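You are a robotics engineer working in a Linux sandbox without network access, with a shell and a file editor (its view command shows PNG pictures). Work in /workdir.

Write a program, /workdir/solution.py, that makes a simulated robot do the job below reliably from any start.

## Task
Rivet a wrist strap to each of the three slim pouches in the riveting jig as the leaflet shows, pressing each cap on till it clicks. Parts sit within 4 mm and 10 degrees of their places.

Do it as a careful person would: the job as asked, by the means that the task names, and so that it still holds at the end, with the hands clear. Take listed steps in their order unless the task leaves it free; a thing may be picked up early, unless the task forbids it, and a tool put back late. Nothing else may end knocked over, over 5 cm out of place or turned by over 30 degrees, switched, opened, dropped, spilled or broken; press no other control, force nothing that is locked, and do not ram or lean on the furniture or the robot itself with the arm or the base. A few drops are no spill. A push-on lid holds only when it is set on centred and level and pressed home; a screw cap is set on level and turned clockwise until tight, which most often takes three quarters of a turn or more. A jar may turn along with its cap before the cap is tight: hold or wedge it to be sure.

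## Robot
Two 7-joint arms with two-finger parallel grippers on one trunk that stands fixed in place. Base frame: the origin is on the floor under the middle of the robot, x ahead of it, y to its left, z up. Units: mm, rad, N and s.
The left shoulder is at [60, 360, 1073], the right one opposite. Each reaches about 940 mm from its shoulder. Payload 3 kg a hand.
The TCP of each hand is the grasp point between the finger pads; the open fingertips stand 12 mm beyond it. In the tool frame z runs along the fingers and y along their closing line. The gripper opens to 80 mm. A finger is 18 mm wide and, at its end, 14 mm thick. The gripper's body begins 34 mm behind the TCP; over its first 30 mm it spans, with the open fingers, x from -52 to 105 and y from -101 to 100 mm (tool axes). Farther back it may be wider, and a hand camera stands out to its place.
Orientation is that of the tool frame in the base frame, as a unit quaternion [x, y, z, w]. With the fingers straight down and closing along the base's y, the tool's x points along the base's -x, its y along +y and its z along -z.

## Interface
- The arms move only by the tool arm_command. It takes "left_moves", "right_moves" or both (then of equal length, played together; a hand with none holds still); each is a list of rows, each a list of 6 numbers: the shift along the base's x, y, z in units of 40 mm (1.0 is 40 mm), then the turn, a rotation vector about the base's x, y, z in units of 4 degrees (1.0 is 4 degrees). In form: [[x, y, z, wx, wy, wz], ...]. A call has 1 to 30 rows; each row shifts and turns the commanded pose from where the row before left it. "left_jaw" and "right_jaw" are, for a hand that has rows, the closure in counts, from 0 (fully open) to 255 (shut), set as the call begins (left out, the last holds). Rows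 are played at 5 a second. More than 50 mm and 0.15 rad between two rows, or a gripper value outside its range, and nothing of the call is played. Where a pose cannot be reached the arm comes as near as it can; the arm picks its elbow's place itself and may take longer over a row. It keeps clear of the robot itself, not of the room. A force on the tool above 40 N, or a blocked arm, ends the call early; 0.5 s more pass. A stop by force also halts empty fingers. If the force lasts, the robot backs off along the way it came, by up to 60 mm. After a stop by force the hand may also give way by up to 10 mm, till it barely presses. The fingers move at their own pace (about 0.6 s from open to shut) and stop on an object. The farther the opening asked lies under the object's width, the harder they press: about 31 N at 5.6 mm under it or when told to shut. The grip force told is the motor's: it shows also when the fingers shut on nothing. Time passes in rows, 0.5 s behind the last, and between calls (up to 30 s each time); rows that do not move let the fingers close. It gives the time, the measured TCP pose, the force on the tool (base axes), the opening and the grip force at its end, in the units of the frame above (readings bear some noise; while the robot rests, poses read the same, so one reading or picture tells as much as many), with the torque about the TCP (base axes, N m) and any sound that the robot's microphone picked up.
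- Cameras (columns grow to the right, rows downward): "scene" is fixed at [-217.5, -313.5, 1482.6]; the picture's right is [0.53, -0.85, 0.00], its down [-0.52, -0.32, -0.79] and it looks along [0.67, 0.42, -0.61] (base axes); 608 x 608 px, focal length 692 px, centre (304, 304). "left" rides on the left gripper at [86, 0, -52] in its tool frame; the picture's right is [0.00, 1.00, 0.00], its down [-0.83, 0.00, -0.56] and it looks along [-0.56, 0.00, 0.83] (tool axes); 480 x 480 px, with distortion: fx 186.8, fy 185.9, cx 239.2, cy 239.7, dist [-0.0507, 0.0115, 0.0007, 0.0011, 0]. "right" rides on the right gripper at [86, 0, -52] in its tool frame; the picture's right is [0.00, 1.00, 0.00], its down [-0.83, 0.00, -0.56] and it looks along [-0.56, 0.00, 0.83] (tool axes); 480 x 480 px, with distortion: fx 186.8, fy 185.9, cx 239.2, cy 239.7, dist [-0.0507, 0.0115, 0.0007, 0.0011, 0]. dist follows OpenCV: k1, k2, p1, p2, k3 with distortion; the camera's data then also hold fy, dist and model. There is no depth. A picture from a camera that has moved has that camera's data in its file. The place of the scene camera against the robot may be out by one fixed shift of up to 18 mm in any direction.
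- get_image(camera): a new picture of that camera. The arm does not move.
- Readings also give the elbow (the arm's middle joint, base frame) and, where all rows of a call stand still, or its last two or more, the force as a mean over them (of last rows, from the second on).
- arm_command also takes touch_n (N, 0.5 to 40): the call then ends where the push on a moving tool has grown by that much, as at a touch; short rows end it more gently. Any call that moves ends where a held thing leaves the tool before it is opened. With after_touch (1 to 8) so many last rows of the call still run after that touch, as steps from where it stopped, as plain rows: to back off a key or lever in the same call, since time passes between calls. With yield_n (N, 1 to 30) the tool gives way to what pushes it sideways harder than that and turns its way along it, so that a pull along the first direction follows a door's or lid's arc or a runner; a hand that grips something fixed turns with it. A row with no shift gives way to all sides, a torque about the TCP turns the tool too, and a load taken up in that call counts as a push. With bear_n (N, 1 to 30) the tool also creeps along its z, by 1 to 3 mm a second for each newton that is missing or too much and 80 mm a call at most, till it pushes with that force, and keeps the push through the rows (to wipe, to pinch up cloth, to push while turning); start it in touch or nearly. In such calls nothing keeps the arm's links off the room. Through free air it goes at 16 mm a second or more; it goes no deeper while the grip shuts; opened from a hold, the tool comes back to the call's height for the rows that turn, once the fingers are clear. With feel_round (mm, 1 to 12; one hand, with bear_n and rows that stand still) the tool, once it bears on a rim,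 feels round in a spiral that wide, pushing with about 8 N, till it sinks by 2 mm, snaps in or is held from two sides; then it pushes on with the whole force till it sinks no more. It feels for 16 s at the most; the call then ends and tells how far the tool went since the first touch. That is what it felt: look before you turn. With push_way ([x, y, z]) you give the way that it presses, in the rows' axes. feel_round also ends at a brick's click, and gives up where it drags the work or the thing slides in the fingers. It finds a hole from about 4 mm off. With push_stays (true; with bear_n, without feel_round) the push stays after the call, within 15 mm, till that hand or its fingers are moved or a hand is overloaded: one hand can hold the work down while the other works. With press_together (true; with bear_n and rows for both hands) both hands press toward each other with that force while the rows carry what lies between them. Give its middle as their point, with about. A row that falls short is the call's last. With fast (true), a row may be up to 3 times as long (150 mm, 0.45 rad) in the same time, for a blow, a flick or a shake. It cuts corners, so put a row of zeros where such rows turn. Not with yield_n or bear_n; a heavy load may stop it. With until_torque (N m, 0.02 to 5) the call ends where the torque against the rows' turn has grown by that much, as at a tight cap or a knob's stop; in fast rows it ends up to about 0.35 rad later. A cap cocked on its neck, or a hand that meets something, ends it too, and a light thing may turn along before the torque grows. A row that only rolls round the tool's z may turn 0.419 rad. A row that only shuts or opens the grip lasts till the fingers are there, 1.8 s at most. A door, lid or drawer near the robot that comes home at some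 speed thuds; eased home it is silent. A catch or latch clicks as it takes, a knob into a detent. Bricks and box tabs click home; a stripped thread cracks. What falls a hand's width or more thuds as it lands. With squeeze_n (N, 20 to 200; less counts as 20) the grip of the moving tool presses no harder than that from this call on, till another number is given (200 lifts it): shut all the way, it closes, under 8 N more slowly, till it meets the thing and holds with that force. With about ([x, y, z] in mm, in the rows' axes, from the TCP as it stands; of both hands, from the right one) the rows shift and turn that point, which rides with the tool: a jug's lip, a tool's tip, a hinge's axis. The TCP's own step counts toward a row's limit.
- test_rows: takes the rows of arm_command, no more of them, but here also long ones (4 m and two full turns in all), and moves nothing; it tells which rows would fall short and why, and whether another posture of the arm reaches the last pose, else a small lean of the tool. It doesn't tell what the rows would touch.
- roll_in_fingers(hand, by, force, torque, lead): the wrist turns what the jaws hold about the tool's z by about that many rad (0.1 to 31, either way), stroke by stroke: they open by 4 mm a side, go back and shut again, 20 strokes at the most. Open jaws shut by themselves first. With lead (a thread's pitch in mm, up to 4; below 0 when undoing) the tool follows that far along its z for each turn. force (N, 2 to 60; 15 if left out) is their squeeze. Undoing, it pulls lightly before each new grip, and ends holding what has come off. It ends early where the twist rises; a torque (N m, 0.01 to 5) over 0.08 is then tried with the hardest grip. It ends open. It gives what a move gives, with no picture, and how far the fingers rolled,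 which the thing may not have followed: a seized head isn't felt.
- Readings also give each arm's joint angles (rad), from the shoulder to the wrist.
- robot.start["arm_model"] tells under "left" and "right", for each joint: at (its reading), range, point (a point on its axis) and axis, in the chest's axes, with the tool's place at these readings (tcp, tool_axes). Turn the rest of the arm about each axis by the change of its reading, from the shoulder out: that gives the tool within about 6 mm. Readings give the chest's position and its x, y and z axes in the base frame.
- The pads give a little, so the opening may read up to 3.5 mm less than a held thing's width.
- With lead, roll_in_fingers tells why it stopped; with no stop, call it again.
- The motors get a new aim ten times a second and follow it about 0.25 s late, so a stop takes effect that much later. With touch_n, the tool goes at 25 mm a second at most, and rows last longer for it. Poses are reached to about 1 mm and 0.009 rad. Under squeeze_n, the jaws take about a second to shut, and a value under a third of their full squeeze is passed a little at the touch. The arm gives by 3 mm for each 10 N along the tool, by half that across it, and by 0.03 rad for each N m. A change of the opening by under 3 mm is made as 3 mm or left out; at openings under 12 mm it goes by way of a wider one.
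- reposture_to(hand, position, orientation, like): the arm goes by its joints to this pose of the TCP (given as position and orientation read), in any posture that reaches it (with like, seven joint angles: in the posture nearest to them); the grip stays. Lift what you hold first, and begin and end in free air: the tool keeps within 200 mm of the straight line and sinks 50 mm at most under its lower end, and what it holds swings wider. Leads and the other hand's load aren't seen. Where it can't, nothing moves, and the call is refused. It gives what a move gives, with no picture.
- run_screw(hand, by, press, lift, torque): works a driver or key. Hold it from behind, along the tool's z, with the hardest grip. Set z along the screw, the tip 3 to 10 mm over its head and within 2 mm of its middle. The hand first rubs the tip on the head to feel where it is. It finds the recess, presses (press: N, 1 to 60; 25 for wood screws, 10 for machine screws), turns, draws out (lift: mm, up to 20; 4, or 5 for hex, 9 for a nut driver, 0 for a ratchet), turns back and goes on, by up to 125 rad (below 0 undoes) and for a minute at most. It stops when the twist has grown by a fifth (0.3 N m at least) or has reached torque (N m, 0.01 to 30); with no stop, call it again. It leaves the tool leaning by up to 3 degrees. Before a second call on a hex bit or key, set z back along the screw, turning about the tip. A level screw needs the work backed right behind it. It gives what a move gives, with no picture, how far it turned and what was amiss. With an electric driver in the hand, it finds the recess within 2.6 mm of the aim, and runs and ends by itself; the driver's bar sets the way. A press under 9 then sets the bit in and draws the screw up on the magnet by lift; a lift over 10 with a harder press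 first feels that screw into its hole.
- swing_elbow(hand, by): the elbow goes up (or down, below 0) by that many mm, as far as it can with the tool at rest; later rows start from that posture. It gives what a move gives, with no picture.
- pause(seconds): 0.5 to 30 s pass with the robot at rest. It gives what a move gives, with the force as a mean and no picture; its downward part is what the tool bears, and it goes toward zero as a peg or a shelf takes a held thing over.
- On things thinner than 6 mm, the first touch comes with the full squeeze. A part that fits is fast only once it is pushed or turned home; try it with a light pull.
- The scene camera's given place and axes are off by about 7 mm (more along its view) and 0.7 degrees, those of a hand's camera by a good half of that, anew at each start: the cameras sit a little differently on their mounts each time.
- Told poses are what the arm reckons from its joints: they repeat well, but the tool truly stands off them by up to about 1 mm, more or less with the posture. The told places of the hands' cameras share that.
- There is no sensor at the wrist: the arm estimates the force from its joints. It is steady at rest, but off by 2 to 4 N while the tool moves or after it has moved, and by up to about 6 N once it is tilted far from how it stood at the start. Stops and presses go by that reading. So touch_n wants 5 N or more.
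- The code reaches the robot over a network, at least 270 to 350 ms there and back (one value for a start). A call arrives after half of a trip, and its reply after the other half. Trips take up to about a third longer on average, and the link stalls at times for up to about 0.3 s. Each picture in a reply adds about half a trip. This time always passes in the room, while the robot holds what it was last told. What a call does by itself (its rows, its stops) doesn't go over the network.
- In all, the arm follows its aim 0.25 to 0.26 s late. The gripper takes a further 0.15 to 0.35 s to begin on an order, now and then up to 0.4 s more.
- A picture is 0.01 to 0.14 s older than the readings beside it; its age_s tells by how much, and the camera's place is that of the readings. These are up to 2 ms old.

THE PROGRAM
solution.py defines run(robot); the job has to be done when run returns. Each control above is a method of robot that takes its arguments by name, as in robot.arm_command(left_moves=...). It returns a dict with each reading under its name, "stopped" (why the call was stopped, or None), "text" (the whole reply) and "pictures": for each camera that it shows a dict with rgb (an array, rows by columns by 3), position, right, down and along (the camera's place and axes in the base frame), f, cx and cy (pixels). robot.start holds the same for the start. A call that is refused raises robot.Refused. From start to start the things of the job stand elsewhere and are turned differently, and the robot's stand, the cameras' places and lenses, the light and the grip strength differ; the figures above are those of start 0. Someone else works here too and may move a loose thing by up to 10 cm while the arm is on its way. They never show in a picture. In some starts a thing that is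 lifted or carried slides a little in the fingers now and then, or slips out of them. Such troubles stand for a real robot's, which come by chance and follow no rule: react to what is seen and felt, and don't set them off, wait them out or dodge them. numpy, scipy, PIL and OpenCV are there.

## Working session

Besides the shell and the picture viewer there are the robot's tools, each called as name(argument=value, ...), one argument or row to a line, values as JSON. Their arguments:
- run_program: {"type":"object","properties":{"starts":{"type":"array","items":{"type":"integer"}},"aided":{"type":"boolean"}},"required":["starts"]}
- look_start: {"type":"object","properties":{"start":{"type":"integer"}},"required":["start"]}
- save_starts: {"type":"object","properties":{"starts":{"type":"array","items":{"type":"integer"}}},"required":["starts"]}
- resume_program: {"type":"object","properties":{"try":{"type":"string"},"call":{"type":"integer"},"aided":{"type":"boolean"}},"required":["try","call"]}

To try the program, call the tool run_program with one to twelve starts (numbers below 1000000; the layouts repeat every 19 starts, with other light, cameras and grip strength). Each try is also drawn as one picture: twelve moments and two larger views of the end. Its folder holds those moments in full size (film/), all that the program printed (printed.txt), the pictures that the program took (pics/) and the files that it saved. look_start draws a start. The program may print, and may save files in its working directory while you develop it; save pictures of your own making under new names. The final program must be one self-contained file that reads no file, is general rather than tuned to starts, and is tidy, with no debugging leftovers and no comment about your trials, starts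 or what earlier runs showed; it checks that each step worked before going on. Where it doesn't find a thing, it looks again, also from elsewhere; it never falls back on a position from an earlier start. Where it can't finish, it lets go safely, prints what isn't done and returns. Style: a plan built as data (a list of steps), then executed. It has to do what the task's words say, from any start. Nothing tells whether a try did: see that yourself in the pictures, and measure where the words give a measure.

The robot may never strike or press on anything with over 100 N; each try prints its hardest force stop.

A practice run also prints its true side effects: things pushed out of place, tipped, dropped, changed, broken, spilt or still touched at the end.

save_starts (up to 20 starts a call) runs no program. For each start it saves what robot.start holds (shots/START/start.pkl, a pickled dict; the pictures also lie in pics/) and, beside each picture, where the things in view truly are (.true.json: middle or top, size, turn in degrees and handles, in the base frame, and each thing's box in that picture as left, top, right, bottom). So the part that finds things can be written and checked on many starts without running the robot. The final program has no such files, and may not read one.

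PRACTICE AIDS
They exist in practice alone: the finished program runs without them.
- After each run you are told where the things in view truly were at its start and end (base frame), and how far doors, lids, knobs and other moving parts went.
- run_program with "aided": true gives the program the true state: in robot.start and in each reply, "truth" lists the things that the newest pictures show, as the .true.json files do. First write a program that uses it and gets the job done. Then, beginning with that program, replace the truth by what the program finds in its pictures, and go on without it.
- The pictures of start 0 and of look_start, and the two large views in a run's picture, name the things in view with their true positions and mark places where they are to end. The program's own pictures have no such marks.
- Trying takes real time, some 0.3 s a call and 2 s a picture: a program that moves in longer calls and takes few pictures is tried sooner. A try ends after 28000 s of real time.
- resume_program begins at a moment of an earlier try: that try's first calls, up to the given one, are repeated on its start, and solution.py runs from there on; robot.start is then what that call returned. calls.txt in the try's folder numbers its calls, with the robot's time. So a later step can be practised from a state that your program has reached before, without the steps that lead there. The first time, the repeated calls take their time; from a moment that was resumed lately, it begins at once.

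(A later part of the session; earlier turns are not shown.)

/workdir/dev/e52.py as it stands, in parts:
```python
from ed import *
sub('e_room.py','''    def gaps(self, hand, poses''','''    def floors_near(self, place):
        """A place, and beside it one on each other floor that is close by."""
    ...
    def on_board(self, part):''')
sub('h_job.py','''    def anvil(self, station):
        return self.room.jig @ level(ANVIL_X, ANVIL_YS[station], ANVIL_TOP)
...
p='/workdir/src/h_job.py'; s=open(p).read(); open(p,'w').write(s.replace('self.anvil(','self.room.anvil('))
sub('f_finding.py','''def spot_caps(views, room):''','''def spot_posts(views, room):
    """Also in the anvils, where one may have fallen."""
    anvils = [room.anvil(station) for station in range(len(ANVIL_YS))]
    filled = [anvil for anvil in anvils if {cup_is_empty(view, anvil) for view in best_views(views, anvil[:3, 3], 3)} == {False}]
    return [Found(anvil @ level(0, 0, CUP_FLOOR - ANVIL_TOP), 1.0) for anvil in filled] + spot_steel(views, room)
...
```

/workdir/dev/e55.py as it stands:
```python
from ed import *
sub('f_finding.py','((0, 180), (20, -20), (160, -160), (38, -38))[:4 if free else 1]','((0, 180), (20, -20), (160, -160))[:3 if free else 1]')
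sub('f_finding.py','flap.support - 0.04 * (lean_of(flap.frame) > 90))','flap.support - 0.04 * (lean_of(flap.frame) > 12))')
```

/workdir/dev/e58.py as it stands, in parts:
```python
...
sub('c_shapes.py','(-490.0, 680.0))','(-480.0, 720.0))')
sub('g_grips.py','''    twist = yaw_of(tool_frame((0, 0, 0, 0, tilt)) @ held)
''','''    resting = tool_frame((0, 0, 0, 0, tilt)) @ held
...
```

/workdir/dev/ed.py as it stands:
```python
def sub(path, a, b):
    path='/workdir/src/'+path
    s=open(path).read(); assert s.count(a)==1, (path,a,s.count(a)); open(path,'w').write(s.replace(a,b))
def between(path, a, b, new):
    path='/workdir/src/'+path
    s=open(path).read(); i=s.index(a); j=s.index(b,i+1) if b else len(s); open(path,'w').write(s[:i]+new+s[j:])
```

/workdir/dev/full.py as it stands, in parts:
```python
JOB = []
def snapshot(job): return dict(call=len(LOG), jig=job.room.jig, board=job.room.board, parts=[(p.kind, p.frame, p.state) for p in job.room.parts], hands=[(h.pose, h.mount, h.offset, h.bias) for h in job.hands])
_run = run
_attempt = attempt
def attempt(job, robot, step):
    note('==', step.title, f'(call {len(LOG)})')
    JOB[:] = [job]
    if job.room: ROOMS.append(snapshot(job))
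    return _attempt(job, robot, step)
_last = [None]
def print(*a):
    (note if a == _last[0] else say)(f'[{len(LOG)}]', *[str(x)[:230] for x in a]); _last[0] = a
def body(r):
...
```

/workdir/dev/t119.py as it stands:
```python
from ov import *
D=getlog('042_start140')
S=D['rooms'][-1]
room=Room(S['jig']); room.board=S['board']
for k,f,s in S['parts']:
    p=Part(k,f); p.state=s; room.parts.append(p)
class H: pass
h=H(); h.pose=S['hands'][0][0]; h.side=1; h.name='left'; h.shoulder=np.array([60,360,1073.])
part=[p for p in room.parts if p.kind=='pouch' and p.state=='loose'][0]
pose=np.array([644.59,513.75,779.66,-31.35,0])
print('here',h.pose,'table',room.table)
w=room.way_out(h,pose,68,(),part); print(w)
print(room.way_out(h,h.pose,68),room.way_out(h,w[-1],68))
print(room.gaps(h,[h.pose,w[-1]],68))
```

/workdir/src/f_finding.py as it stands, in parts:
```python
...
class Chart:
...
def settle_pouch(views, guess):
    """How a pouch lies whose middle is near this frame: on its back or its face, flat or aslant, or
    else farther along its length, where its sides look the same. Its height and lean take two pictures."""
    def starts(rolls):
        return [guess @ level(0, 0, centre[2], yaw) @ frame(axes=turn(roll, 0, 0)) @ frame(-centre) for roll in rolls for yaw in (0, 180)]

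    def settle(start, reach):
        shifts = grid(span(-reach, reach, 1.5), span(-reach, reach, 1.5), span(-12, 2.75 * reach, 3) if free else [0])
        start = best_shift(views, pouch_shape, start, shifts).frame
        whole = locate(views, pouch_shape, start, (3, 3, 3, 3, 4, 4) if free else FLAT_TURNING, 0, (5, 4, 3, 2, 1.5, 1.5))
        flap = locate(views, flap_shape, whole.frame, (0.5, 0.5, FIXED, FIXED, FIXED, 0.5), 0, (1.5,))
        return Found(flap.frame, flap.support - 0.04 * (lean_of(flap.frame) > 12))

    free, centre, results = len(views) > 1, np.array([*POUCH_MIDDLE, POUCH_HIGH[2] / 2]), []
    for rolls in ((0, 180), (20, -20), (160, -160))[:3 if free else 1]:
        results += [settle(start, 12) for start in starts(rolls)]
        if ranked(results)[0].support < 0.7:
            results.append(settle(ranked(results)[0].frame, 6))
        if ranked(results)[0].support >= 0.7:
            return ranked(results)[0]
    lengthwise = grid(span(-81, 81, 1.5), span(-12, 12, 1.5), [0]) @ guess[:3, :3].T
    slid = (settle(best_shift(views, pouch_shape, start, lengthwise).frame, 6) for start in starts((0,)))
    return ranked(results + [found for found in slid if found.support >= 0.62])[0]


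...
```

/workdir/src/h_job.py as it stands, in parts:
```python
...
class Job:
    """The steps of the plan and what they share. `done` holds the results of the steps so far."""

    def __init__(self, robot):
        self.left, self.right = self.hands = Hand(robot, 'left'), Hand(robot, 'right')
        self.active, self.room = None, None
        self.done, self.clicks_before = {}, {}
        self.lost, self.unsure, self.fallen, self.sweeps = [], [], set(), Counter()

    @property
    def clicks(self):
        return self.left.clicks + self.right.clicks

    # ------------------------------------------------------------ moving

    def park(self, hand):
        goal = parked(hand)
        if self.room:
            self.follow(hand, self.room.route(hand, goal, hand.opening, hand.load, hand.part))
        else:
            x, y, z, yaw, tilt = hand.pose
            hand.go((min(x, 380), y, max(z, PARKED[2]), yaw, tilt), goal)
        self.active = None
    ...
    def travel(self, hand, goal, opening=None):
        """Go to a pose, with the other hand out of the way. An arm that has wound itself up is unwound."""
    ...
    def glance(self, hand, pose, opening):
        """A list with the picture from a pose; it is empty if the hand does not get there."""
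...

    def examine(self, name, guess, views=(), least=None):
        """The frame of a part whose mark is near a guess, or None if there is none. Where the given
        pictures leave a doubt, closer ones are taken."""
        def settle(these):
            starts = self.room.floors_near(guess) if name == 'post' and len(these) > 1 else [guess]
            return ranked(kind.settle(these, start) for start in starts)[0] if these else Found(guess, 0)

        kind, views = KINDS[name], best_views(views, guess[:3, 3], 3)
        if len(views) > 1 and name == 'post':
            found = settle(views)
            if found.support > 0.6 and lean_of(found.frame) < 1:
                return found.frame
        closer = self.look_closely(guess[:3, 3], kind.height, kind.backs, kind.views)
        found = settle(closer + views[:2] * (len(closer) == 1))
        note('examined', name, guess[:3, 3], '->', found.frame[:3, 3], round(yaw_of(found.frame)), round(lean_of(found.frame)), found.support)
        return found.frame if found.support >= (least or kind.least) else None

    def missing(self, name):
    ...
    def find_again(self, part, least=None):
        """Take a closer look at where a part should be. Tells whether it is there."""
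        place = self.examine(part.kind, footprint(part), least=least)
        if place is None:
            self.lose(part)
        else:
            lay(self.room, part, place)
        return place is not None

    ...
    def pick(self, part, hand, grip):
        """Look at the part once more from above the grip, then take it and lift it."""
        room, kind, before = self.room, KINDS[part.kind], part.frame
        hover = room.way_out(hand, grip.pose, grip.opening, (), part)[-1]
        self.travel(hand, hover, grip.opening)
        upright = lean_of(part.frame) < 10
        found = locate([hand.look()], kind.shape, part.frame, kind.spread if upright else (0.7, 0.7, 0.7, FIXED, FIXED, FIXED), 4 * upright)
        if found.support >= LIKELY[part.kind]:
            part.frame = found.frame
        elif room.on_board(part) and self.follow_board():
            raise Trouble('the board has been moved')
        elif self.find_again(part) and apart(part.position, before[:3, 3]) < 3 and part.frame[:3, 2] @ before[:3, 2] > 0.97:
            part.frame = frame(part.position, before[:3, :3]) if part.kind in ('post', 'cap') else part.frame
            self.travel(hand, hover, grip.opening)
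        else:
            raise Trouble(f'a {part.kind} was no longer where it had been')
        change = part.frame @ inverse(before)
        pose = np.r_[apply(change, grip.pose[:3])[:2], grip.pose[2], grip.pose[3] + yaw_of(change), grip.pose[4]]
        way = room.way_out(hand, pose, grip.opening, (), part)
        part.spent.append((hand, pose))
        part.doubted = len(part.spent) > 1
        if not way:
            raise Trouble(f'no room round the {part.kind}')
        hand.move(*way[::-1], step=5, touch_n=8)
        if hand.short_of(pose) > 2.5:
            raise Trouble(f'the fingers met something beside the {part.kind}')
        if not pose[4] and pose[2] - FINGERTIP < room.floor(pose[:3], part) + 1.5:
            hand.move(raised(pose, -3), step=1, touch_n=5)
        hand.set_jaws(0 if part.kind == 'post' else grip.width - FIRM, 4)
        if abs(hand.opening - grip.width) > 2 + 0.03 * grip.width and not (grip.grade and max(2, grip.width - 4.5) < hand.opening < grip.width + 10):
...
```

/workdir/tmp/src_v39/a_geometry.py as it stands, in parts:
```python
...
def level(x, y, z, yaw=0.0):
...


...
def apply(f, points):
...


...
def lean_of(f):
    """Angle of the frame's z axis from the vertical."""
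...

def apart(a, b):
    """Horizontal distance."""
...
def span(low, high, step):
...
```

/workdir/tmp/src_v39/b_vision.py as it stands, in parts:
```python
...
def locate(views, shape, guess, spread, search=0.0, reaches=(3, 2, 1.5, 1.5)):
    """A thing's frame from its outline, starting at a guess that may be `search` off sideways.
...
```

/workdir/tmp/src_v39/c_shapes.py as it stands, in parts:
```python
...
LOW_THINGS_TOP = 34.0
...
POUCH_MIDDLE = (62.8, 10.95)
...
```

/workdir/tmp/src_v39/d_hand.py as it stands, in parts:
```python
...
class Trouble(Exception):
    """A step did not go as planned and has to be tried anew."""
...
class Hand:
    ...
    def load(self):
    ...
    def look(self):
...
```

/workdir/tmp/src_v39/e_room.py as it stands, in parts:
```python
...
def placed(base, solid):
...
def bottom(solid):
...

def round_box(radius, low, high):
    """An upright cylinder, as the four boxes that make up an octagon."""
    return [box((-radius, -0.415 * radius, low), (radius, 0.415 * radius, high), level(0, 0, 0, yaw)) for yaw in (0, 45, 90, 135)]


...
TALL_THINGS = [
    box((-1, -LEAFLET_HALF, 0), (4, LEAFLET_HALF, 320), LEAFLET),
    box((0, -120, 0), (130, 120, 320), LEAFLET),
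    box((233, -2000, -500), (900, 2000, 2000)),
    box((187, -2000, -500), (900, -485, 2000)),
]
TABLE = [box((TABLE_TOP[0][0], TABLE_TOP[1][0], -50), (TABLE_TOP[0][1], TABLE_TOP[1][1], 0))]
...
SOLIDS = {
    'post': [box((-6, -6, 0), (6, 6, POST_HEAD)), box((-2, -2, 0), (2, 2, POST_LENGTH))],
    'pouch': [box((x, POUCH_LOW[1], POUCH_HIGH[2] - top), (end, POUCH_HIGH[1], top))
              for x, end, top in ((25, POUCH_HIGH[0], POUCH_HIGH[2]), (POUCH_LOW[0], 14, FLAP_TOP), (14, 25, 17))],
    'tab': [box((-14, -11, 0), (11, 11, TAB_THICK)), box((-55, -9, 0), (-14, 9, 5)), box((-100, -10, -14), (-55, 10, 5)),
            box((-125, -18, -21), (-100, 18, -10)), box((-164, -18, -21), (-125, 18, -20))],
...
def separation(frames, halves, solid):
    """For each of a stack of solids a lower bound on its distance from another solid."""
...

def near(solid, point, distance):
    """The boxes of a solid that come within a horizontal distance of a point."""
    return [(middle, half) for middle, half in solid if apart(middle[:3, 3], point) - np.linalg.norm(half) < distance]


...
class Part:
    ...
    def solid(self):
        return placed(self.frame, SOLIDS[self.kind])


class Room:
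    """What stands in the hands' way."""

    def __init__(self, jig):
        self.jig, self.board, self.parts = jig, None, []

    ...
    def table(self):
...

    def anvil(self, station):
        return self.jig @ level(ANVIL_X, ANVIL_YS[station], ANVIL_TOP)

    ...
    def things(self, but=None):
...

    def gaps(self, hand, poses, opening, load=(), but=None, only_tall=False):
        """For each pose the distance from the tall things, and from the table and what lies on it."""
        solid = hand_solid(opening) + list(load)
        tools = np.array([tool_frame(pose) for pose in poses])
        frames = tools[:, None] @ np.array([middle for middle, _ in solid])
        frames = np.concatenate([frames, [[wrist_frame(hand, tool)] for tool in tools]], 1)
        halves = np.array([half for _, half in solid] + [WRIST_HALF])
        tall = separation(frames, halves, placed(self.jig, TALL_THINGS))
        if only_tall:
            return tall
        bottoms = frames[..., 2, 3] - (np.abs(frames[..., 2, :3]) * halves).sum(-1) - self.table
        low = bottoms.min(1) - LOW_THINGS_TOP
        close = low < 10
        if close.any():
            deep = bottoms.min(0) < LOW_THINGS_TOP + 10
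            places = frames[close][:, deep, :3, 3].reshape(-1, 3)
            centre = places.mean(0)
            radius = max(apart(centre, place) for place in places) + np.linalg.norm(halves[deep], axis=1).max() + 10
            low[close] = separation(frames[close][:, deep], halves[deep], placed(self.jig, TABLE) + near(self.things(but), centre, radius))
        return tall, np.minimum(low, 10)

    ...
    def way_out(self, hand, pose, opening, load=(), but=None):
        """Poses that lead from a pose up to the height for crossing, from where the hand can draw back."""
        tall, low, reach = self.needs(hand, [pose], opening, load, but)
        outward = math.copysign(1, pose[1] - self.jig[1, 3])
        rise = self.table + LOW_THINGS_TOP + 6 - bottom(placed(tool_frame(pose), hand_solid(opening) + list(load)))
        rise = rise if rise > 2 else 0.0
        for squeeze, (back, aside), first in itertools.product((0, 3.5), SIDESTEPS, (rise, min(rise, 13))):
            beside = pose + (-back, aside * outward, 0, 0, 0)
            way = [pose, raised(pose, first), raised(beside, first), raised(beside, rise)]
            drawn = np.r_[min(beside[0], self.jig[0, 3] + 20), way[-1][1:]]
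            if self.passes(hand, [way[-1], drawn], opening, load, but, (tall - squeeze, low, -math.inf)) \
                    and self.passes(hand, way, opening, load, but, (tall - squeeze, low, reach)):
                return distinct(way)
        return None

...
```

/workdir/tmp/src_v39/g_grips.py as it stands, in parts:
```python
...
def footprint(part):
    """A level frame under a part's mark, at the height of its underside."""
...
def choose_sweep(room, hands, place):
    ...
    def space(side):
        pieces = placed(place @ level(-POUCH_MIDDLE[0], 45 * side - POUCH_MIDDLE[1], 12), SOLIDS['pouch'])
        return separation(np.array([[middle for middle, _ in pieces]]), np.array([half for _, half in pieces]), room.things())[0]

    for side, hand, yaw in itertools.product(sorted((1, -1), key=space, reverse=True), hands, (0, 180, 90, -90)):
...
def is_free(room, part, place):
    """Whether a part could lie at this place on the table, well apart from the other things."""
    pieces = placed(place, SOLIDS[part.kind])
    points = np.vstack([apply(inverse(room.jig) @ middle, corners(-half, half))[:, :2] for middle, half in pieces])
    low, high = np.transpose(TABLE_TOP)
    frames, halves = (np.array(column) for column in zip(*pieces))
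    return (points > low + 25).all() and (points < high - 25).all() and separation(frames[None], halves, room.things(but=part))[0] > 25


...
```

```bash
cd /workdir/dev && grep -n "LOW_THINGS_TOP" ../src/*.py && python - <<'E'
from ed import *
sub('f_finding.py', "span(-81, 81, 1.5)", "span(-102, 102, 1.5)")
sub('e_room.py', '''def round_box(radius''', '''def top(solid):
    return max(middle[2, 3] + np.abs(middle[2, :3]) @ half for middle, half in solid)


def round_box(radius''')
sub('e_room.py', '''    def anvil(self, station):''', '''    @property
    def skyline(self):
        """The height that the low things reach; a pouch that lies on another one raises it."""
        return max([self.table + LOW_THINGS_TOP] + [top(part.solid) for part in self.parts if (part.kind, part.state) == ('pouch', 'loose')])

    def anvil(self, station):''')
sub('e_room.py', '''        bottoms = frames[..., 2, 3] - (np.abs(frames[..., 2, :3]) * halves).sum(-1) - self.table
        low = bottoms.min(1) - LOW_THINGS_TOP
        close = low < 10
        if close.any():
            deep = bottoms.min(0) < LOW_THINGS_TOP + 10
''', '''        bottoms = frames[..., 2, 3] - (np.abs(frames[..., 2, :3]) * halves).sum(-1) - self.skyline
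        low = bottoms.min(1)
        close = low < 10
        if close.any():
            deep = bottoms.min(0) < 10
''')
sub('e_room.py', "rise = self.table + LOW_THINGS_TOP + 6 - bottom(", "rise = self.skyline + 6 - bottom(")
sub('e_room.py', '''    def gaps(self, hand, poses''', '''    def bears(self, solid, but=None):
        """Whether a solid would rest on something, rather than float or be sunk into the table."""
        return bottom(solid) > self.table - 7 and distance(solid, placed(self.jig, TABLE + TALL_THINGS) + self.things(but)) < 7

    def gaps(self, hand, poses''')
sub('e_room.py', '''def near(solid, point, distance):
    """The boxes of a solid that come within a horizontal distance of a point."""
    return [(middle, half) for middle, half in solid if apart(middle[:3, 3], point) - np.linalg.norm(half) < distance]
''', '''def distance(solid, other):
    frames, halves = (np.array(column) for column in zip(*solid))
    return separation(frames[None], halves, other)[0]


def near(solid, point, radius):
    """The boxes of a solid that come within a horizontal distance of a point."""
    return [(middle, half) for middle, half in solid if apart(middle[:3, 3], point) - np.linalg.norm(half) < radius]
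''')
sub('e_room.py', '''        return placed(self.frame, SOLIDS[self.kind])

''', '''        return placed(self.frame, SOLIDS[self.kind])

    def spend(self, hand, pose):
        """Note a try at taking the part."""
        self.spent.append((hand, pose))
        self.doubted = len(self.spent) > 1

''')
sub('g_grips.py', '''        pieces = placed(place @ level(-POUCH_MIDDLE[0], 45 * side - POUCH_MIDDLE[1], 12), SOLIDS['pouch'])
        return separation(np.array([[middle for middle, _ in pieces]]), np.array([half for _, half in pieces]), room.things())[0]
''', '''        return distance(placed(place @ level(-POUCH_MIDDLE[0], 45 * side - POUCH_MIDDLE[1], 12), SOLIDS['pouch']), room.things())
''')
sub('g_grips.py', '''    frames, halves = (np.array(column) for column in zip(*pieces))
    return (points > low + 25).all() and (points < high - 25).all() and separation(frames[None], halves, room.things(but=part))[0] > 25
''', '''    return (points > low + 25).all() and (points < high - 25).all() and distance(pieces, room.things(but=part)) > 25
''')
sub('h_job.py', '''        hover = room.way_out(hand, grip.pose, grip.opening, (), part)[-1]
        self.travel(hand, hover, grip.opening)
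        upright = lean_of(part.frame) < 10
        found = locate([hand.look()], kind.shape,''', '''        hover = room.way_out(hand, grip.pose, grip.opening, (), part)[-1]
        views = self.glance(hand, hover, grip.opening)
        if not views:
            part.spend(hand, grip.pose)
            raise Trouble(f'the hand does not get over the {part.kind}')
        upright = lean_of(part.frame) < 10
        found = locate(views, kind.shape,''')
sub('h_job.py', '''        part.spent.append((hand, pose))
        part.doubted = len(part.spent) > 1
''', '''        part.spend(hand, pose)
''')
sub('h_job.py', '''    def examine(self, name, guess, views=(), least=None):
        """The frame of a part whose mark is near a guess, or None if there is none. Where the given
        pictures leave a doubt, closer ones are taken."""''', '''    def examine(self, name, guess, views=(), least=None, part=None):
        """The frame of a part whose mark is near a guess, or None if there is none. Where the given
        pictures leave a doubt, closer ones are taken. A pouch that was moved between them seems to float."""''')
sub('h_job.py', '''        return found.frame if found.support >= (least or kind.least) else None
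''', '''        possible = name != 'pouch' or found.support > 0.7 or self.room.bears(placed(found.frame, SOLIDS[name]), part)
        return found.frame if possible and found.support >= (least or kind.least) else None
''')
sub('h_job.py', "place = self.examine(part.kind, footprint(part), least=least)", "place = self.examine(part.kind, footprint(part), least=least, part=part)")
E
grep -n "\btop\b\|\bdistance\b" ../src/*.py | cut -c1-170
```

```text
../src/c_shapes.py:9:LOW_THINGS_TOP = 34.0
../src/e_room.py:187:        low = bottoms.min(1) - LOW_THINGS_TOP
../src/e_room.py:190:            deep = bottoms.min(0) < LOW_THINGS_TOP + 10
../src/e_room.py:216:        rise = self.table + LOW_THINGS_TOP + 6 - bottom(placed(tool_frame(pose), hand_solid(opening) + list(load)))
../src/a_geometry.py:72:    """Horizontal distance."""
../src/c_shapes.py:51:    top, bottom = np.array([0, 0, POST_LENGTH - 1.0]), np.array([0, 0, low])
../src/c_shapes.py:56:    return np.vstack([line(side + bottom, side + top, ANY, 1.0), line(top - side, bottom - side, ANY, 1.0), tip])
../src/e_room.py:19:def top(solid):
../src/e_room.py:47:    'pouch': [box((x, POUCH_LOW[1], POUCH_HIGH[2] - top), (end, POUCH_HIGH[1], top))
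../src/e_room.py:48:              for x, end, top in ((25, POUCH_HIGH[0], POUCH_HIGH[2]), (POUCH_LOW[0], 14, FLAP_TOP), (14, 25, 17))],
../src/e_room.py:66:    return [box((-x, side * (opening / 2 + inner), top), (x, side * (opening / 2 + outer), tip))
../src/e_room.py:67:            for x, inner, outer, top, tip in FINGER_STEPS for side in (1, -1)]
../src/e_room.py:97:    """For each of a stack of solids a lower bound on its distance from another solid."""
../src/e_room.py:112:def distance(solid, other):
../src/e_room.py:118:    """The boxes of a solid that come within a horizontal distance of a point."""
../src/e_room.py:161:        return max([self.table + LOW_THINGS_TOP] + [top(part.solid) for part in self.parts if (part.kind, part.state) == ('pouch', 'loose')])
../src/e_room.py:197:        return bottom(solid) > self.table - 7 and distance(solid, placed(self.jig, TABLE + TALL_THINGS) + self.things(but)) < 7
../src/e_room.py:200:        """For each pose the distance from the tall things, and from the table and what lies on it."""
../src/f_finding.py:16:    """How much redder than the green table top each pixel is."""
../src/f_finding.py:134:    for top, _ in chart.peaks(score, 0.5, 200, yaws):
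../src/f_finding.py:135:        return locate(views, board_shape, top @ level(0, 0, -BOARD[2]), (3, 3, FIXED, FIXED, FIXED, 2), 0, (5, 4, 3, 2, 1.5)).frame
../src/f_finding.py:272:    """An empty cup is darker than the anvil's top round it; a post's head is not."""
../src/g_grips.py:149:    """For a part that has no room round it: a hand, a pose with the shut fingers on its top, and
../src/g_grips.py:153:    top = np.r_[apply(start, KINDS[part.kind].centre)[:2], frames[0, 2, 3] + halves[0, 2] - 2]
../src/g_grips.py:154:    for distance, azimuth in itertools.product((15, 30, 50), yaw_of(start) + span(0, 330, 30)):
../src/g_grips.py:155:        shift = np.r_[turn(0, 0, azimuth)[:2, 0] * distance, 0, 0, 0]
../src/g_grips.py:159:            pose = wound(hand, pose_at(top + ahead * unit(shift[:3]), (0, 0, FINGERTIP), yaw_of(start) + yaw))
../src/g_grips.py:168:        return distance(placed(place @ level(-POUCH_MIDDLE[0], 45 * side - POUCH_MIDDLE[1], 12), SOLIDS['pouch']), room.things())
../src/g_grips.py:192:    return (points > low + 25).all() and (points < high - 25).all() and distance(pieces, room.things(but=part)) > 25
../src/h_job.py:510:        top = pose_at(cap.position + (0, 0, CAP_TOP), (0, 0, FINGERTIP), yaw_of(self.room.jig))
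../src/h_job.py:511:        self.travel(hand, raised(top, 7), 0)
../src/h_job.py:513:        hand.move(raised(top, -4), step=1, touch_n=5)
```

```bash
cd /workdir/dev && sed -i 's/^def top(solid)/def summit(solid)/; s/\[top(part.solid)/[summit(part.solid)/; s/^def distance(solid, other)/def gap_between(solid, other)/; s/ and distance(solid, placed/ and gap_between(solid, placed/' ../src/e_room.py && sed -i 's/return distance(placed/return gap_between(placed/; s/ and distance(pieces/ and gap_between(pieces/' ../src/g_grips.py && python t119.py && cat > t120.py <<'E'
from ov import *
from multiprocessing import Pool
np.set_printoptions(precision=1,suppress=True,linewidth=200)
def one(p):
    try: D=pickle.load(open(p+'/log.pkl','rb'))
    except Exception: return []
    if not D.get('rooms'): return []
    table=D['rooms'][-1]['jig'][2,3]
    out=[]; best={}
    for f in D['fits']:
        if f['shape']=='either' and len(f['views'])==2 and f['spread'][0]==0.5:
            key=tuple(v[0] for v in f['views']); s=f['support']-0.04*(lean_of(f['frame'])>12)
            if key not in best or s>best[key][0]: best[key]=(s,f)
    for key,(s,f) in best.items():
        if s<0.5: continue
        solid=placed(f['frame'],SOLIDS['pouch']); mid=apply(f['frame'],(*POUCH_MIDDLE,11))
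        tr=D['log'][key[-1]][2].get('truth'); err=None
        if tr:
            c=[t for t in tr if 'pouch' in t['name']]
            if c:
                t=min(c,key=lambda t:np.linalg.norm(mid-t['centre'])); err=(round(float(np.linalg.norm(mid-t['centre'])),1),t['tilt'])
        out.append((p.split('/')[-1],key,round(s,2),round(lean_of(f['frame'])),round(bottom(solid)-table,1),err))
    return out
if __name__=='__main__':
    with Pool(2) as P: R=sum(P.map(one,sorted(glob.glob('/workdir/runs/02[5-9]_*')+glob.glob('/workdir/runs/0[34]*_*'))),[])
    print(len(R))
    for r in R:
        if (r[2]<0.72 and not -4<r[4]<4) or r[2]<0.6 or not -7<r[4]<12 or (r[5] and r[5][0]>6): print(*r)
E
python t120.py
```

```text
here [590.17 466.4  826.26  45.     0.  ] table 740.3957349364853
[array([644.59, 513.75, 779.66, -31.35,   0.  ]), array([644.59, 513.75, 809.8 , -31.35,   0.  ])]
[array([590.17, 466.4 , 826.26,  45.  ,   0.  ])] [array([644.59, 513.75, 809.8 , -31.35,   0.  ])]
(array([71.33, 34.25]), array([10.  ,  8.37]))
392
030_start4 (94, 96) 0.69 4 -10.3 (4.9, 0)
030_start6 (152, 154) 0.54 2 1.1 (3.9, 0)
030_start6 (192, 194) 0.55 7 0.3 (6.4, 1)
030_start6 (198, 200) 0.57 5 -1.4 (3.3, 1)
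031_start6 (112, 114) 0.51 179 -0.1 (0.6, 180)
031_start7 (40, 42) 0.55 1 0.8 (24.7, 180)
032_start81 (493, 495) 0.5 1 -9.0 (34.4, 0)
036_start135 (227, 229) 0.7 1 6.6 None
040_start144 (187, 189) 0.51 1 1.3 (22.9, 0)
042_start140 (21, 23) 0.59 22 -12.1 (95.9, 0)
042_start140 (178, 180) 0.57 6 20.6 (112.5, 0)
```

```bash
cd /workdir/dev && python - <<'E'
from ed import *
sub('f_finding.py', "for start in starts((0,)))", "for start in starts((0, 180)))")
E
cd .. && dev/mk.sh dev/full.py
```

```text
2203 solution.py
```

run_program(
  starts=[148,149,150,151,152,153,154,155,156,157,158,159],
)

```text
start 148: the program ran to its end; ended at 686 s after 357 calls; force stops 0; side effects: none; picture: runs/043_start148/film.png
truly, at the start (base frame, mm): rivet post middle [415.0, -9.0, 749.0], turned 69.0 degrees; slim pouch middle [352.0, 403.0, 751.0], turned 10.0 degrees; short strap tab middle [370.0, -44.0, 763.0], turned 168.0 degrees; rivet post middle [556.0, -151.0, 747.0], turned -87.0 degrees; slim pouch middle [571.0, 466.0, 751.0], turned -10.0 degrees; short strap tab middle [359.0, -93.0, 763.0], turned 168.0 degrees; rivet post middle [605.0, -122.0, 747.0], turned -2.0 degrees; slim pouch middle [537.0, 564.0, 751.0], turned -177.0 degrees; short strap tab middle [348.0, -142.0, 763.0], turned 168.0 degrees; rivet cap middle [485.0, -69.0, 763.0], turned -102.0 degrees; rivet cap middle [475.0, -118.0, 763.0], turned -102.0 degrees; rivet cap middle [464.0, -167.0, 763.0], turned -102.0 degrees; strap leaflet middle [634.0, 165.0, 888.0], turned -90.0 degrees; riveting jig middle [465.0, 165.0, 754.0], turned -90.0 degrees; rivet board middle [414.0, -105.0, 751.0], turned -102.0 degrees
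truly, at the end (base frame, mm): slim pouch middle [483.0, 271.0, 761.0], turned 179.0 degrees; short strap tab middle [398.0, 261.0, 765.0], turned -180.0 degrees; rivet post middle [420.0, 165.0, 764.0], turned -104.0 degrees; slim pouch middle [483.0, 81.0, 761.0], turned 179.0 degrees; short strap tab middle [398.0, 165.0, 765.0], turned -180.0 degrees; slim pouch middle [483.0, 176.0, 761.0], turned 179.0 degrees; short strap tab middle [398.0, 70.0, 765.0], turned 180.0 degrees; rivet cap middle [420.0, 260.0, 770.0], turned -103.0 degrees; short wrist strap middle [309.0, 260.0, 752.0]
[358] All three straps are riveted.
calls 358 pictures 73 sim 685.5 real 607

start 149: the program ran to its end; ended at 1044 s after 587 calls; force stops 0; side effects: none; picture: runs/043_start149/film.png
truly, at the start (base frame, mm): rivet post middle [554.0, -28.0, 747.0], turned 43.0 degrees; slim pouch middle [402.0, 446.0, 751.0], turned -180.0 degrees; short strap tab middle [345.0, -10.0, 763.0], turned -173.0 degrees; rivet post middle [626.0, -166.0, 747.0], turned 106.0 degrees; slim pouch middle [490.0, 532.0, 751.0], turned 168.0 degrees; short strap tab middle [351.0, -60.0, 763.0], turned -173.0 degrees; rivet post middle [555.0, -169.0, 747.0], turned 74.0 degrees; slim pouch middle [531.0, 678.0, 751.0], turned 19.0 degrees; short strap tab middle [358.0, -109.0, 763.0], turned -173.0 degrees; rivet cap middle [463.0, 4.0, 763.0], turned -83.0 degrees; rivet cap middle [469.0, -45.0, 763.0], turned -83.0 degrees; rivet cap middle [475.0, -95.0, 763.0], turned -83.0 degrees; strap leaflet middle [634.0, 215.0, 888.0], turned -90.0 degrees; riveting jig middle [465.0, 215.0, 754.0], turned -90.0 degrees; rivet board middle [407.0, -53.0, 751.0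], turned -83.0 degrees; short wrist strap middle [257.0, -21.0, 749.0]
truly, at the end (base frame, mm): slim pouch middle [483.0, 320.0, 761.0], turned 180.0 degrees; short strap tab middle [398.0, 310.0, 765.0], turned -180.0 degrees; slim pouch middle [483.0, 225.0, 761.0], turned 180.0 degrees; short strap tab middle [398.0, 215.0, 765.0], turned 179.0 degrees; slim pouch middle [483.0, 130.0, 761.0], turned 179.0 degrees; short strap tab middle [398.0, 120.0, 765.0], turned 180.0 degrees; rivet cap middle [420.0, 310.0, 770.0], turned -71.0 degrees; rivet cap middle [318.0, 65.0, 746.0], turned 70.0 degrees; short wrist strap middle [309.0, 309.0, 752.0]; short wrist strap middle [308.0, 216.0, 752.0]; riveting jig middle [465.0, 215.0, 754.0], turned -90.0 degrees
[266] set a cap on the right post: the cap slipped out of the fingers
[368] set a cap on the right post: the cap does not sit in the fingers as it should
[449] set a cap on the right post: no cap can be got at
[588] Not done: set a cap on the right post; press the right cap till it clicks
calls 588 pictures 183 sim 1044.3 real 794

start 150: the program ran to its end; ended at 712 s after 373 calls; force stops 0; side effects: none; picture: runs/043_start150/film.png
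truly, at the start (base frame, mm): rivet post middle [565.0, -39.0, 744.0], turned 52.0 degrees; slim pouch middle [474.0, 385.0, 751.0], turned -14.0 degrees; short strap tab middle [484.0, -90.0, 763.0], turned -180.0 degrees; rivet post middle [546.0, -17.0, 747.0], turned -124.0 degrees; slim pouch middle [499.0, 487.0, 751.0], turned -179.0 degrees; short strap tab middle [484.0, -140.0, 763.0], turned -180.0 degrees; rivet post middle [557.0, -272.0, 747.0], turned -51.0 degrees; slim pouch middle [570.0, 621.0, 751.0], turned 174.0 degrees; short strap tab middle [484.0, -190.0, 763.0], turned -180.0 degrees; rivet cap middle [602.0, -90.0, 763.0], turned -90.0 degrees; rivet cap middle [602.0, -140.0, 763.0], turned -90.0 degrees; rivet cap middle [602.0, -190.0, 763.0], turned -90.0 degrees; strap leaflet middle [684.0, 165.0, 888.0], turned -90.0 degrees; riveting jig middle [515.0, 165.0, 754.0], turned -90.0 degrees; short wrist strap middle [394.0, -190.0, 751.0]; rivet board middle [540.0, -140.0, 751.0], turned -90.0 degrees
truly, at the end (base frame, mm): slim pouch middle [533.0, 80.0, 761.0], turned 179.0 degrees; short strap tab middle [447.0, 260.0, 765.0], turned -180.0 degrees; slim pouch middle [533.0, 271.0, 761.0], turned 179.0 degrees; short strap tab middle [447.0, 165.0, 765.0], turned -180.0 degrees; rivet post middle [470.0, 165.0, 764.0], turned -78.0 degrees; slim pouch middle [533.0, 176.0, 761.0], turned 179.0 degrees; short strap tab middle [448.0, 70.0, 765.0], turned 180.0 degrees; rivet cap middle [470.0, 260.0, 770.0], turned -90.0 degrees; rivet cap middle [470.0, 165.0, 770.0], turned -92.0 degrees; rivet cap middle [470.0, 70.0, 770.0], turned -88.0 degrees; short wrist strap middle [358.0, 260.0, 752.0]
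[74] set a post into the middle anvil: the post slipped out of the fingers
[189] lay a pouch over the left post: a pouch was no longer where it had been
[374] All three straps are riveted.
calls 374 pictures 92 sim 711.7 real 616

start 151: the program ran to its end; ended at 553 s after 280 calls; force stops 0; side effects: none; picture: runs/043_start151/film.png
truly, at the start (base frame, mm): rivet post middle [732.0, -26.0, 747.0], turned -34.0 degrees; slim pouch middle [495.0, 490.0, 751.0], turned 174.0 degrees; short strap tab middle [480.0, -5.0, 763.0], turned 175.0 degrees; rivet post middle [623.0, -91.0, 756.0], turned 2.0 degrees; slim pouch middle [462.0, 601.0, 751.0], turned 171.0 degrees; short strap tab middle [476.0, -55.0, 763.0], turned 175.0 degrees; rivet post middle [601.0, 81.0, 747.0], turned -34.0 degrees; slim pouch middle [590.0, 768.0, 751.0], turned 69.0 degrees; short strap tab middle [472.0, -105.0, 763.0], turned 175.0 degrees; rivet cap middle [598.0, -15.0, 763.0], turned -95.0 degrees; rivet cap middle [594.0, -65.0, 763.0], turned -95.0 degrees; rivet cap middle [590.0, -114.0, 763.0], turned -95.0 degrees; strap leaflet middle [735.0, 265.0, 888.0], turned -90.0 degrees; riveting jig middle [565.0, 265.0, 754.0], turned -90.0 degrees; rivet board middle [533.0, -59.0, 751.0], turned -95.0 degrees; short wrist strap middle [383.0, -97.0, 751.0]
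truly, at the end (base frame, mm): rivet post middle [520.0, 170.0, 764.0], turned -70.0 degrees; slim pouch middle [583.0, 370.0, 761.0], turned 180.0 degrees; short strap tab middle [498.0, 360.0, 765.0], turned 180.0 degrees; slim pouch middle [583.0, 275.0, 761.0], turned 179.0 degrees; short strap tab middle [497.0, 265.0, 765.0], turned 180.0 degrees; slim pouch middle [583.0, 180.0, 761.0], turned 179.0 degrees; short strap tab middle [498.0, 170.0, 765.0], turned -180.0 degrees; rivet cap middle [520.0, 360.0, 770.0], turned -93.0 degrees; rivet cap middle [520.0, 265.0, 770.0], turned -95.0 degrees; rivet cap middle [520.0, 170.0, 770.0], turned -113.0 degrees; short wrist strap middle [409.0, 360.0, 752.0]; short wrist strap middle [408.0, 266.0, 752.0]
[281] All three straps are riveted.
calls 281 pictures 66 sim 552.7 real 524

start 152: the program ran to its end; ended at 512 s after 288 calls; force stops 0; side effects: none; picture: runs/043_start152/film.png
truly, at the start (base frame, mm): rivet post middle [289.0, 116.0, 747.0], turned -100.0 degrees; slim pouch middle [453.0, 487.0, 751.0], turned -175.0 degrees; short strap tab middle [346.0, 9.0, 763.0], turned -176.0 degrees; rivet post middle [592.0, -124.0, 747.0], turned 124.0 degrees; slim pouch middle [522.0, 589.0, 751.0], turned 176.0 degrees; short strap tab middle [350.0, -41.0, 763.0], turned -176.0 degrees; rivet post middle [498.0, -48.0, 756.0], turned -77.0 degrees; slim pouch middle [391.0, 734.0, 751.0], turned 57.0 degrees; short strap tab middle [353.0, -91.0, 763.0], turned -176.0 degrees; rivet cap middle [465.0, 17.0, 763.0], turned -86.0 degrees; rivet cap middle [468.0, -33.0, 763.0], turned -86.0 degrees; rivet cap middle [471.0, -83.0, 763.0], turned -86.0 degrees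; strap leaflet middle [634.0, 265.0, 888.0], turned -90.0 degrees; riveting jig middle [465.0, 265.0, 754.0], turned -90.0 degrees; rivet board middle [406.0, -37.0, 751.0], turned -86.0 degrees; short wrist strap middle [264.0, -97.0, 750.0]
truly, at the end (base frame, mm): slim pouch middle [483.0, 370.0, 761.0], turned -180.0 degrees; short strap tab middle [398.0, 360.0, 765.0], turned 180.0 degrees; slim pouch middle [483.0, 276.0, 761.0], turned 179.0 degrees; short strap tab middle [397.0, 266.0, 765.0], turned -179.0 degrees; slim pouch middle [483.0, 180.0, 761.0], turned 179.0 degrees; short strap tab middle [398.0, 170.0, 765.0], turned -179.0 degrees; rivet cap middle [420.0, 360.0, 770.0], turned -85.0 degrees; rivet cap middle [420.0, 265.0, 770.0], turned -86.0 degrees; rivet cap middle [420.0, 170.0, 770.0], turned -86.0 degrees; short wrist strap middle [308.0, 361.0, 752.0]; short wrist strap middle [308.0, 265.0, 752.0]; riveting jig middle [465.0, 265.0, 754.0], turned -90.0 degrees; strap leaflet middle [634.0, 265.0, 888.0], turned -90.0 degrees
[289] All three straps are riveted.
calls 289 pictures 62 sim 511.7 real 489

start 153: the program ran to its end; ended at 520 s after 280 calls; force stops 0; side effects: none; picture: runs/043_start153/film.png
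truly, at the start (base frame, mm): rivet post middle [650.0, -149.0, 747.0], turned -57.0 degrees; slim pouch middle [415.0, 442.0, 751.0], turned 172.0 degrees; short strap tab middle [406.0, -29.0, 763.0], turned -180.0 degrees; rivet post middle [315.0, 166.0, 747.0], turned 14.0 degrees; slim pouch middle [513.0, 532.0, 751.0], turned -179.0 degrees; short strap tab middle [406.0, -79.0, 763.0], turned -180.0 degrees; rivet post middle [488.0, -233.0, 747.0], turned 4.0 degrees; slim pouch middle [400.0, 721.0, 751.0], turned -176.0 degrees; short strap tab middle [406.0, -129.0, 763.0], turned -180.0 degrees; rivet cap middle [524.0, -29.0, 763.0], turned -90.0 degrees; rivet cap middle [524.0, -79.0, 763.0], turned -90.0 degrees; rivet cap middle [524.0, -129.0, 763.0], turned -90.0 degrees; strap leaflet middle [635.0, 215.0, 888.0], turned -90.0 degrees; riveting jig middle [465.0, 215.0, 754.0], turned -90.0 degrees; rivet board middle [462.0, -79.0, 751.0], turned -90.0 degrees; short wrist strap middle [316.0, -129.0, 751.0]
truly, at the end (base frame, mm): rivet post middle [420.0, 120.0, 764.0], turned -105.0 degrees; slim pouch middle [483.0, 320.0, 761.0], turned 179.0 degrees; short strap tab middle [398.0, 310.0, 765.0], turned -180.0 degrees; slim pouch middle [483.0, 225.0, 761.0], turned 179.0 degrees; short strap tab middle [398.0, 215.0, 765.0], turned -180.0 degrees; slim pouch middle [483.0, 130.0, 761.0], turned 180.0 degrees; short strap tab middle [398.0, 120.0, 765.0], turned -180.0 degrees; rivet cap middle [420.0, 310.0, 770.0], turned -90.0 degrees; rivet cap middle [420.0, 215.0, 770.0], turned -90.0 degrees; rivet cap middle [420.0, 120.0, 770.0], turned -90.0 degrees; short wrist strap middle [309.0, 309.0, 752.0]; short wrist strap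 middle [309.0, 215.0, 752.0]; riveting jig middle [465.0, 215.0, 754.0], turned -90.0 degrees
[281] All three straps are riveted.
calls 281 pictures 66 sim 520.2 real 486

start 154: the program ran to its end; ended at 713 s after 374 calls; force stops 0; side effects: none; picture: runs/043_start154/film.png
truly, at the start (base frame, mm): rivet post middle [442.0, -161.0, 744.0], turned -148.0 degrees; slim pouch middle [590.0, 348.0, 751.0], turned -162.0 degrees; short strap tab middle [353.0, -239.0, 763.0], turned -165.0 degrees; rivet post middle [594.0, -278.0, 747.0], turned 172.0 degrees; slim pouch middle [368.0, 344.0, 751.0], turned -6.0 degrees; short strap tab middle [366.0, -287.0, 763.0], turned -165.0 degrees; rivet post middle [326.0, -212.0, 756.0], turned -74.0 degrees; slim pouch middle [431.0, 510.0, 751.0], turned 172.0 degrees; short strap tab middle [380.0, -335.0, 763.0], turned -165.0 degrees; rivet cap middle [467.0, -207.0, 763.0], turned -75.0 degrees; rivet cap middle [481.0, -256.0, 763.0], turned -75.0 degrees; rivet cap middle [494.0, -304.0, 763.0], turned -75.0 degrees; strap leaflet middle [635.0, 65.0, 888.0], turned -90.0 degrees; riveting jig middle [465.0, 65.0, 754.0], turned -90.0 degrees; short wrist strap middle [293.0, -359.0, 751.0]; rivet board middle [421.0, -272.0, 751.0], turned -75.0 degrees
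truly, at the end (base frame, mm): slim pouch middle [483.0, -20.0, 761.0], turned 179.0 degrees; short strap tab middle [398.0, 160.0, 765.0], turned 180.0 degrees; rivet post middle [420.0, 65.0, 764.0], turned 170.0 degrees; slim pouch middle [483.0, 170.0, 761.0], turned 180.0 degrees; short strap tab middle [398.0, 65.0, 765.0], turned -180.0 degrees; rivet post middle [420.0, 160.0, 764.0], turned -10.0 degrees; slim pouch middle [483.0, 75.0, 761.0], turned 179.0 degrees; short strap tab middle [398.0, -30.0, 765.0], turned -179.0 degrees; rivet board middle [422.0, -272.0, 751.0], turned -74.0 degrees
[70] set a post into the left anvil: the post slipped out of the fingers
[182] lay a pouch over the middle post: a pouch was no longer where it had been
[313] set a cap on the middle post: the cap slipped out of the fingers
[375] All three straps are riveted.
calls 375 pictures 88 sim 712.9 real 621

start 155: the program ran to its end; ended at 510 s after 276 calls; force stops 0; side effects: none; picture: runs/043_start155/film.png
truly, at the start (base frame, mm): rivet post middle [623.0, -243.0, 747.0], turned 28.0 degrees; slim pouch middle [389.0, 336.0, 751.0], turned 169.0 degrees; short strap tab middle [434.0, -140.0, 763.0], turned -180.0 degrees; rivet post middle [277.0, -197.0, 747.0], turned -164.0 degrees; slim pouch middle [536.0, 443.0, 751.0], turned 165.0 degrees; short strap tab middle [434.0, -190.0, 763.0], turned -180.0 degrees; rivet post middle [482.0, -65.0, 747.0], turned -164.0 degrees; slim pouch middle [449.0, 597.0, 751.0], turned -164.0 degrees; short strap tab middle [434.0, -240.0, 763.0], turned -180.0 degrees; rivet cap middle [552.0, -140.0, 763.0], turned -90.0 degrees; rivet cap middle [552.0, -190.0, 763.0], turned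 -90.0 degrees; rivet cap middle [552.0, -240.0, 763.0], turned -90.0 degrees; strap leaflet middle [634.0, 115.0, 888.0], turned -90.0 degrees; riveting jig middle [465.0, 115.0, 754.0], turned -90.0 degrees; short wrist strap middle [344.0, -240.0, 751.0]; rivet board middle [490.0, -190.0, 751.0], turned -90.0 degrees
truly, at the end (base frame, mm): rivet post middle [420.0, 20.0, 764.0], turned 20.0 degrees; slim pouch middle [483.0, 220.0, 761.0], turned 180.0 degrees; short strap tab middle [398.0, 211.0, 765.0], turned 180.0 degrees; rivet post middle [420.0, 115.0, 764.0], turned -166.0 degrees; slim pouch middle [483.0, 125.0, 761.0], turned 179.0 degrees; short strap tab middle [398.0, 115.0, 765.0], turned -179.0 degrees; slim pouch middle [483.0, 30.0, 761.0], turned 179.0 degrees; short strap tab middle [398.0, 20.0, 765.0], turned -179.0 degrees; rivet cap middle [420.0, 210.0, 770.0], turned -90.0 degrees; rivet cap middle [420.0, 115.0, 770.0], turned -61.0 degrees; rivet cap middle [420.0, 20.0, 770.0], turned -89.0 degrees; short wrist strap middle [308.0, 211.0, 752.0]
[277] All three straps are riveted.
calls 277 pictures 59 sim 509.8 real 491

start 156: the program ran to its end; ended at 626 s after 335 calls; force stops 0; side effects: none; picture: runs/043_start156/film.png
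truly, at the start (base frame, mm): rivet post middle [381.0, -365.0, 747.0], turned 15.0 degrees; slim pouch middle [427.0, 288.0, 751.0], turned 172.0 degrees; short strap tab middle [375.0, -200.0, 763.0], turned -175.0 degrees; rivet post middle [443.0, -122.0, 747.0], turned -104.0 degrees; slim pouch middle [589.0, 402.0, 751.0], turned 171.0 degrees; short strap tab middle [379.0, -250.0, 763.0], turned -175.0 degrees; rivet post middle [543.0, -179.0, 744.0], turned 109.0 degrees; slim pouch middle [354.0, 504.0, 751.0], turned 176.0 degrees; short strap tab middle [384.0, -300.0, 763.0], turned -175.0 degrees; rivet cap middle [493.0, -189.0, 763.0], turned -85.0 degrees; rivet cap middle [497.0, -239.0, 763.0], turned -85.0 degrees; rivet cap middle [502.0, -289.0, 763.0], turned -85.0 degrees; strap leaflet middle [635.0, 65.0, 888.0], turned -90.0 degrees; riveting jig middle [465.0, 65.0, 754.0], turned -90.0 degrees; rivet board middle [435.0, -245.0, 751.0], turned -85.0 degrees; short wrist strap middle [295.0, -308.0, 751.0]
truly, at the end (base frame, mm): rivet post middle [420.0, 65.0, 764.0], turned 13.0 degrees; slim pouch middle [483.0, 171.0, 761.0], turned 179.0 degrees; short strap tab middle [398.0, 160.0, 765.0], turned 180.0 degrees; slim pouch middle [483.0, 76.0, 761.0], turned 179.0 degrees; short strap tab middle [398.0, 65.0, 765.0], turned -179.0 degrees; rivet post middle [420.0, -30.0, 764.0], turned 43.0 degrees; slim pouch middle [483.0, -19.0, 761.0], turned 179.0 degrees; short strap tab middle [398.0, -30.0, 765.0], turned -178.0 degrees; rivet cap middle [420.0, 160.0, 770.0], turned -84.0 degrees; rivet cap middle [420.0, 65.0, 770.0], turned -85.0 degrees; rivet cap middle [420.0, -30.0, 770.0], turned -84.0 degrees; rivet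 board middle [435.0, -245.0, 751.0], turned -85.0 degrees
[145] lay a pouch over the left post: a pouch was no longer where it had been
[336] All three straps are riveted.
calls 336 pictures 82 sim 625.9 real 571

start 157: the program ran to its end; ended at 578 s after 330 calls; force stops 0; side effects: none; picture: runs/043_start157/film.png
truly, at the start (base frame, mm): rivet post middle [565.0, -326.0, 747.0], turned -68.0 degrees; slim pouch middle [482.0, 323.0, 751.0], turned 180.0 degrees; short strap tab middle [415.0, -150.0, 763.0], turned 177.0 degrees; rivet post middle [519.0, -103.0, 744.0], turned -49.0 degrees; slim pouch middle [593.0, 452.0, 751.0], turned -174.0 degrees; short strap tab middle [413.0, -200.0, 763.0], turned 177.0 degrees; rivet post middle [306.0, -24.0, 747.0], turned -64.0 degrees; slim pouch middle [559.0, 586.0, 751.0], turned -74.0 degrees; short strap tab middle [410.0, -250.0, 763.0], turned 177.0 degrees; rivet cap middle [533.0, -156.0, 763.0], turned -93.0 degrees; rivet cap middle [531.0, -206.0, 763.0], turned -93.0 degrees; rivet cap middle [529.0, -256.0, 763.0], turned -93.0 degrees; strap leaflet middle [635.0, 115.0, 888.0], turned -90.0 degrees; rivet board middle [469.0, -203.0, 751.0], turned -93.0 degrees; short wrist strap middle [321.0, -246.0, 751.0]; short wrist strap middle [323.0, -196.0, 751.0]
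truly, at the end (base frame, mm): rivet post middle [420.0, 115.0, 764.0], turned -73.0 degrees; slim pouch middle [483.0, 220.0, 761.0], turned 179.0 degrees; short strap tab middle [398.0, 210.0, 765.0], turned -180.0 degrees; rivet post middle [420.0, 20.0, 764.0], turned -46.0 degrees; slim pouch middle [483.0, 126.0, 761.0], turned 179.0 degrees; short strap tab middle [398.0, 115.0, 765.0], turned -180.0 degrees; slim pouch middle [483.0, 30.0, 761.0], turned 179.0 degrees; short strap tab middle [398.0, 19.0, 765.0], turned -179.0 degrees; rivet cap middle [420.0, 210.0, 770.0], turned -93.0 degrees; rivet cap middle [420.0, 115.0, 770.0], turned -94.0 degrees; rivet cap middle [420.0, 20.0, 770.0], turned -92.0 degrees; short wrist strap middle [309.0, 210.0, 752.0]
[331] All three straps are riveted.
calls 331 pictures 77 sim 577.8 real 543

start 158: the program ran to its end; ended at 673 s after 345 calls; force stops 0; side effects: none; picture: runs/043_start158/film.png
truly, at the start (base frame, mm): slim pouch middle [453.0, 379.0, 751.0], turned -167.0 degrees; short strap tab middle [484.0, -90.0, 763.0], turned 180.0 degrees; rivet post middle [506.0, -267.0, 747.0], turned 166.0 degrees; slim pouch middle [447.0, 494.0, 751.0], turned -170.0 degrees; short strap tab middle [484.0, -140.0, 763.0], turned 180.0 degrees; rivet post middle [549.0, -261.0, 747.0], turned 176.0 degrees; slim pouch middle [435.0, 616.0, 751.0], turned -27.0 degrees; short strap tab middle [484.0, -190.0, 763.0], turned 180.0 degrees; rivet cap middle [602.0, -90.0, 763.0], turned -90.0 degrees; rivet cap middle [602.0, -140.0, 763.0], turned -90.0 degrees; rivet cap middle [602.0, -190.0, 763.0], turned -90.0 degrees; strap leaflet middle [685.0, 165.0, 888.0],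 turned -90.0 degrees; riveting jig middle [515.0, 165.0, 754.0], turned -90.0 degrees; short wrist strap middle [394.0, -90.0, 751.0]; short wrist strap middle [394.0, -190.0, 751.0]; short wrist strap middle [394.0, -140.0, 751.0]
truly, at the end (base frame, mm): slim pouch middle [533.0, 270.0, 761.0], turned 180.0 degrees; short strap tab middle [448.0, 260.0, 765.0], turned 180.0 degrees; rivet post middle [470.0, 165.0, 764.0], turned 165.0 degrees; slim pouch middle [533.0, 175.0, 761.0], turned 180.0 degrees; short strap tab middle [448.0, 165.0, 765.0], turned -180.0 degrees; slim pouch middle [533.0, 80.0, 761.0], turned 179.0 degrees; short strap tab middle [448.0, 70.0, 765.0], turned 180.0 degrees; rivet cap middle [470.0, 260.0, 770.0], turned -90.0 degrees; rivet cap middle [470.0, 70.0, 770.0], turned -90.0 degrees; short wrist strap middle [358.0, 260.0, 752.0]
[346] All three straps are riveted.
calls 346 pictures 70 sim 672.6 real 614

start 159: the program ran to its end; ended at 486 s after 278 calls; force stops 0; side effects: none; picture: runs/043_start159/film.png
truly, at the start (base frame, mm): rivet post middle [592.0, -141.0, 747.0], turned 173.0 degrees; slim pouch middle [504.0, 277.0, 751.0], turned -175.0 degrees; short strap tab middle [491.0, -219.0, 763.0], turned 178.0 degrees; rivet post middle [533.0, -121.0, 747.0], turned 120.0 degrees; slim pouch middle [427.0, 499.0, 751.0], turned 111.0 degrees; short strap tab middle [489.0, -269.0, 763.0], turned 178.0 degrees; rivet post middle [572.0, -245.0, 756.0], turned -145.0 degrees; slim pouch middle [640.0, 518.0, 751.0], turned 151.0 degrees; short strap tab middle [487.0, -319.0, 763.0], turned 178.0 degrees; rivet cap middle [609.0, -223.0, 763.0], turned -92.0 degrees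; rivet cap middle [607.0, -273.0, 763.0], turned -92.0 degrees; rivet cap middle [606.0, -323.0, 763.0], turned -92.0 degrees; strap leaflet middle [685.0, 65.0, 888.0], turned -90.0 degrees; riveting jig middle [515.0, 65.0, 754.0], turned -90.0 degrees; short wrist strap middle [398.0, -316.0, 751.0]; short wrist strap middle [400.0, -266.0, 751.0]
truly, at the end (base frame, mm): rivet post middle [470.0, -29.0, 764.0], turned 136.0 degrees; slim pouch middle [533.0, 170.0, 761.0], turned 179.0 degrees; slim pouch middle [533.0, -20.0, 761.0], turned 179.0 degrees; rivet post middle [470.0, 65.0, 764.0], turned -136.0 degrees; slim pouch middle [533.0, 75.0, 761.0], turned 179.0 degrees; rivet cap middle [470.0, 160.0, 770.0], turned -92.0 degrees; rivet board middle [545.0, -269.0, 751.0], turned -91.0 degrees
[279] All three straps are riveted.
calls 279 pictures 66 sim 485.6 real 487
```

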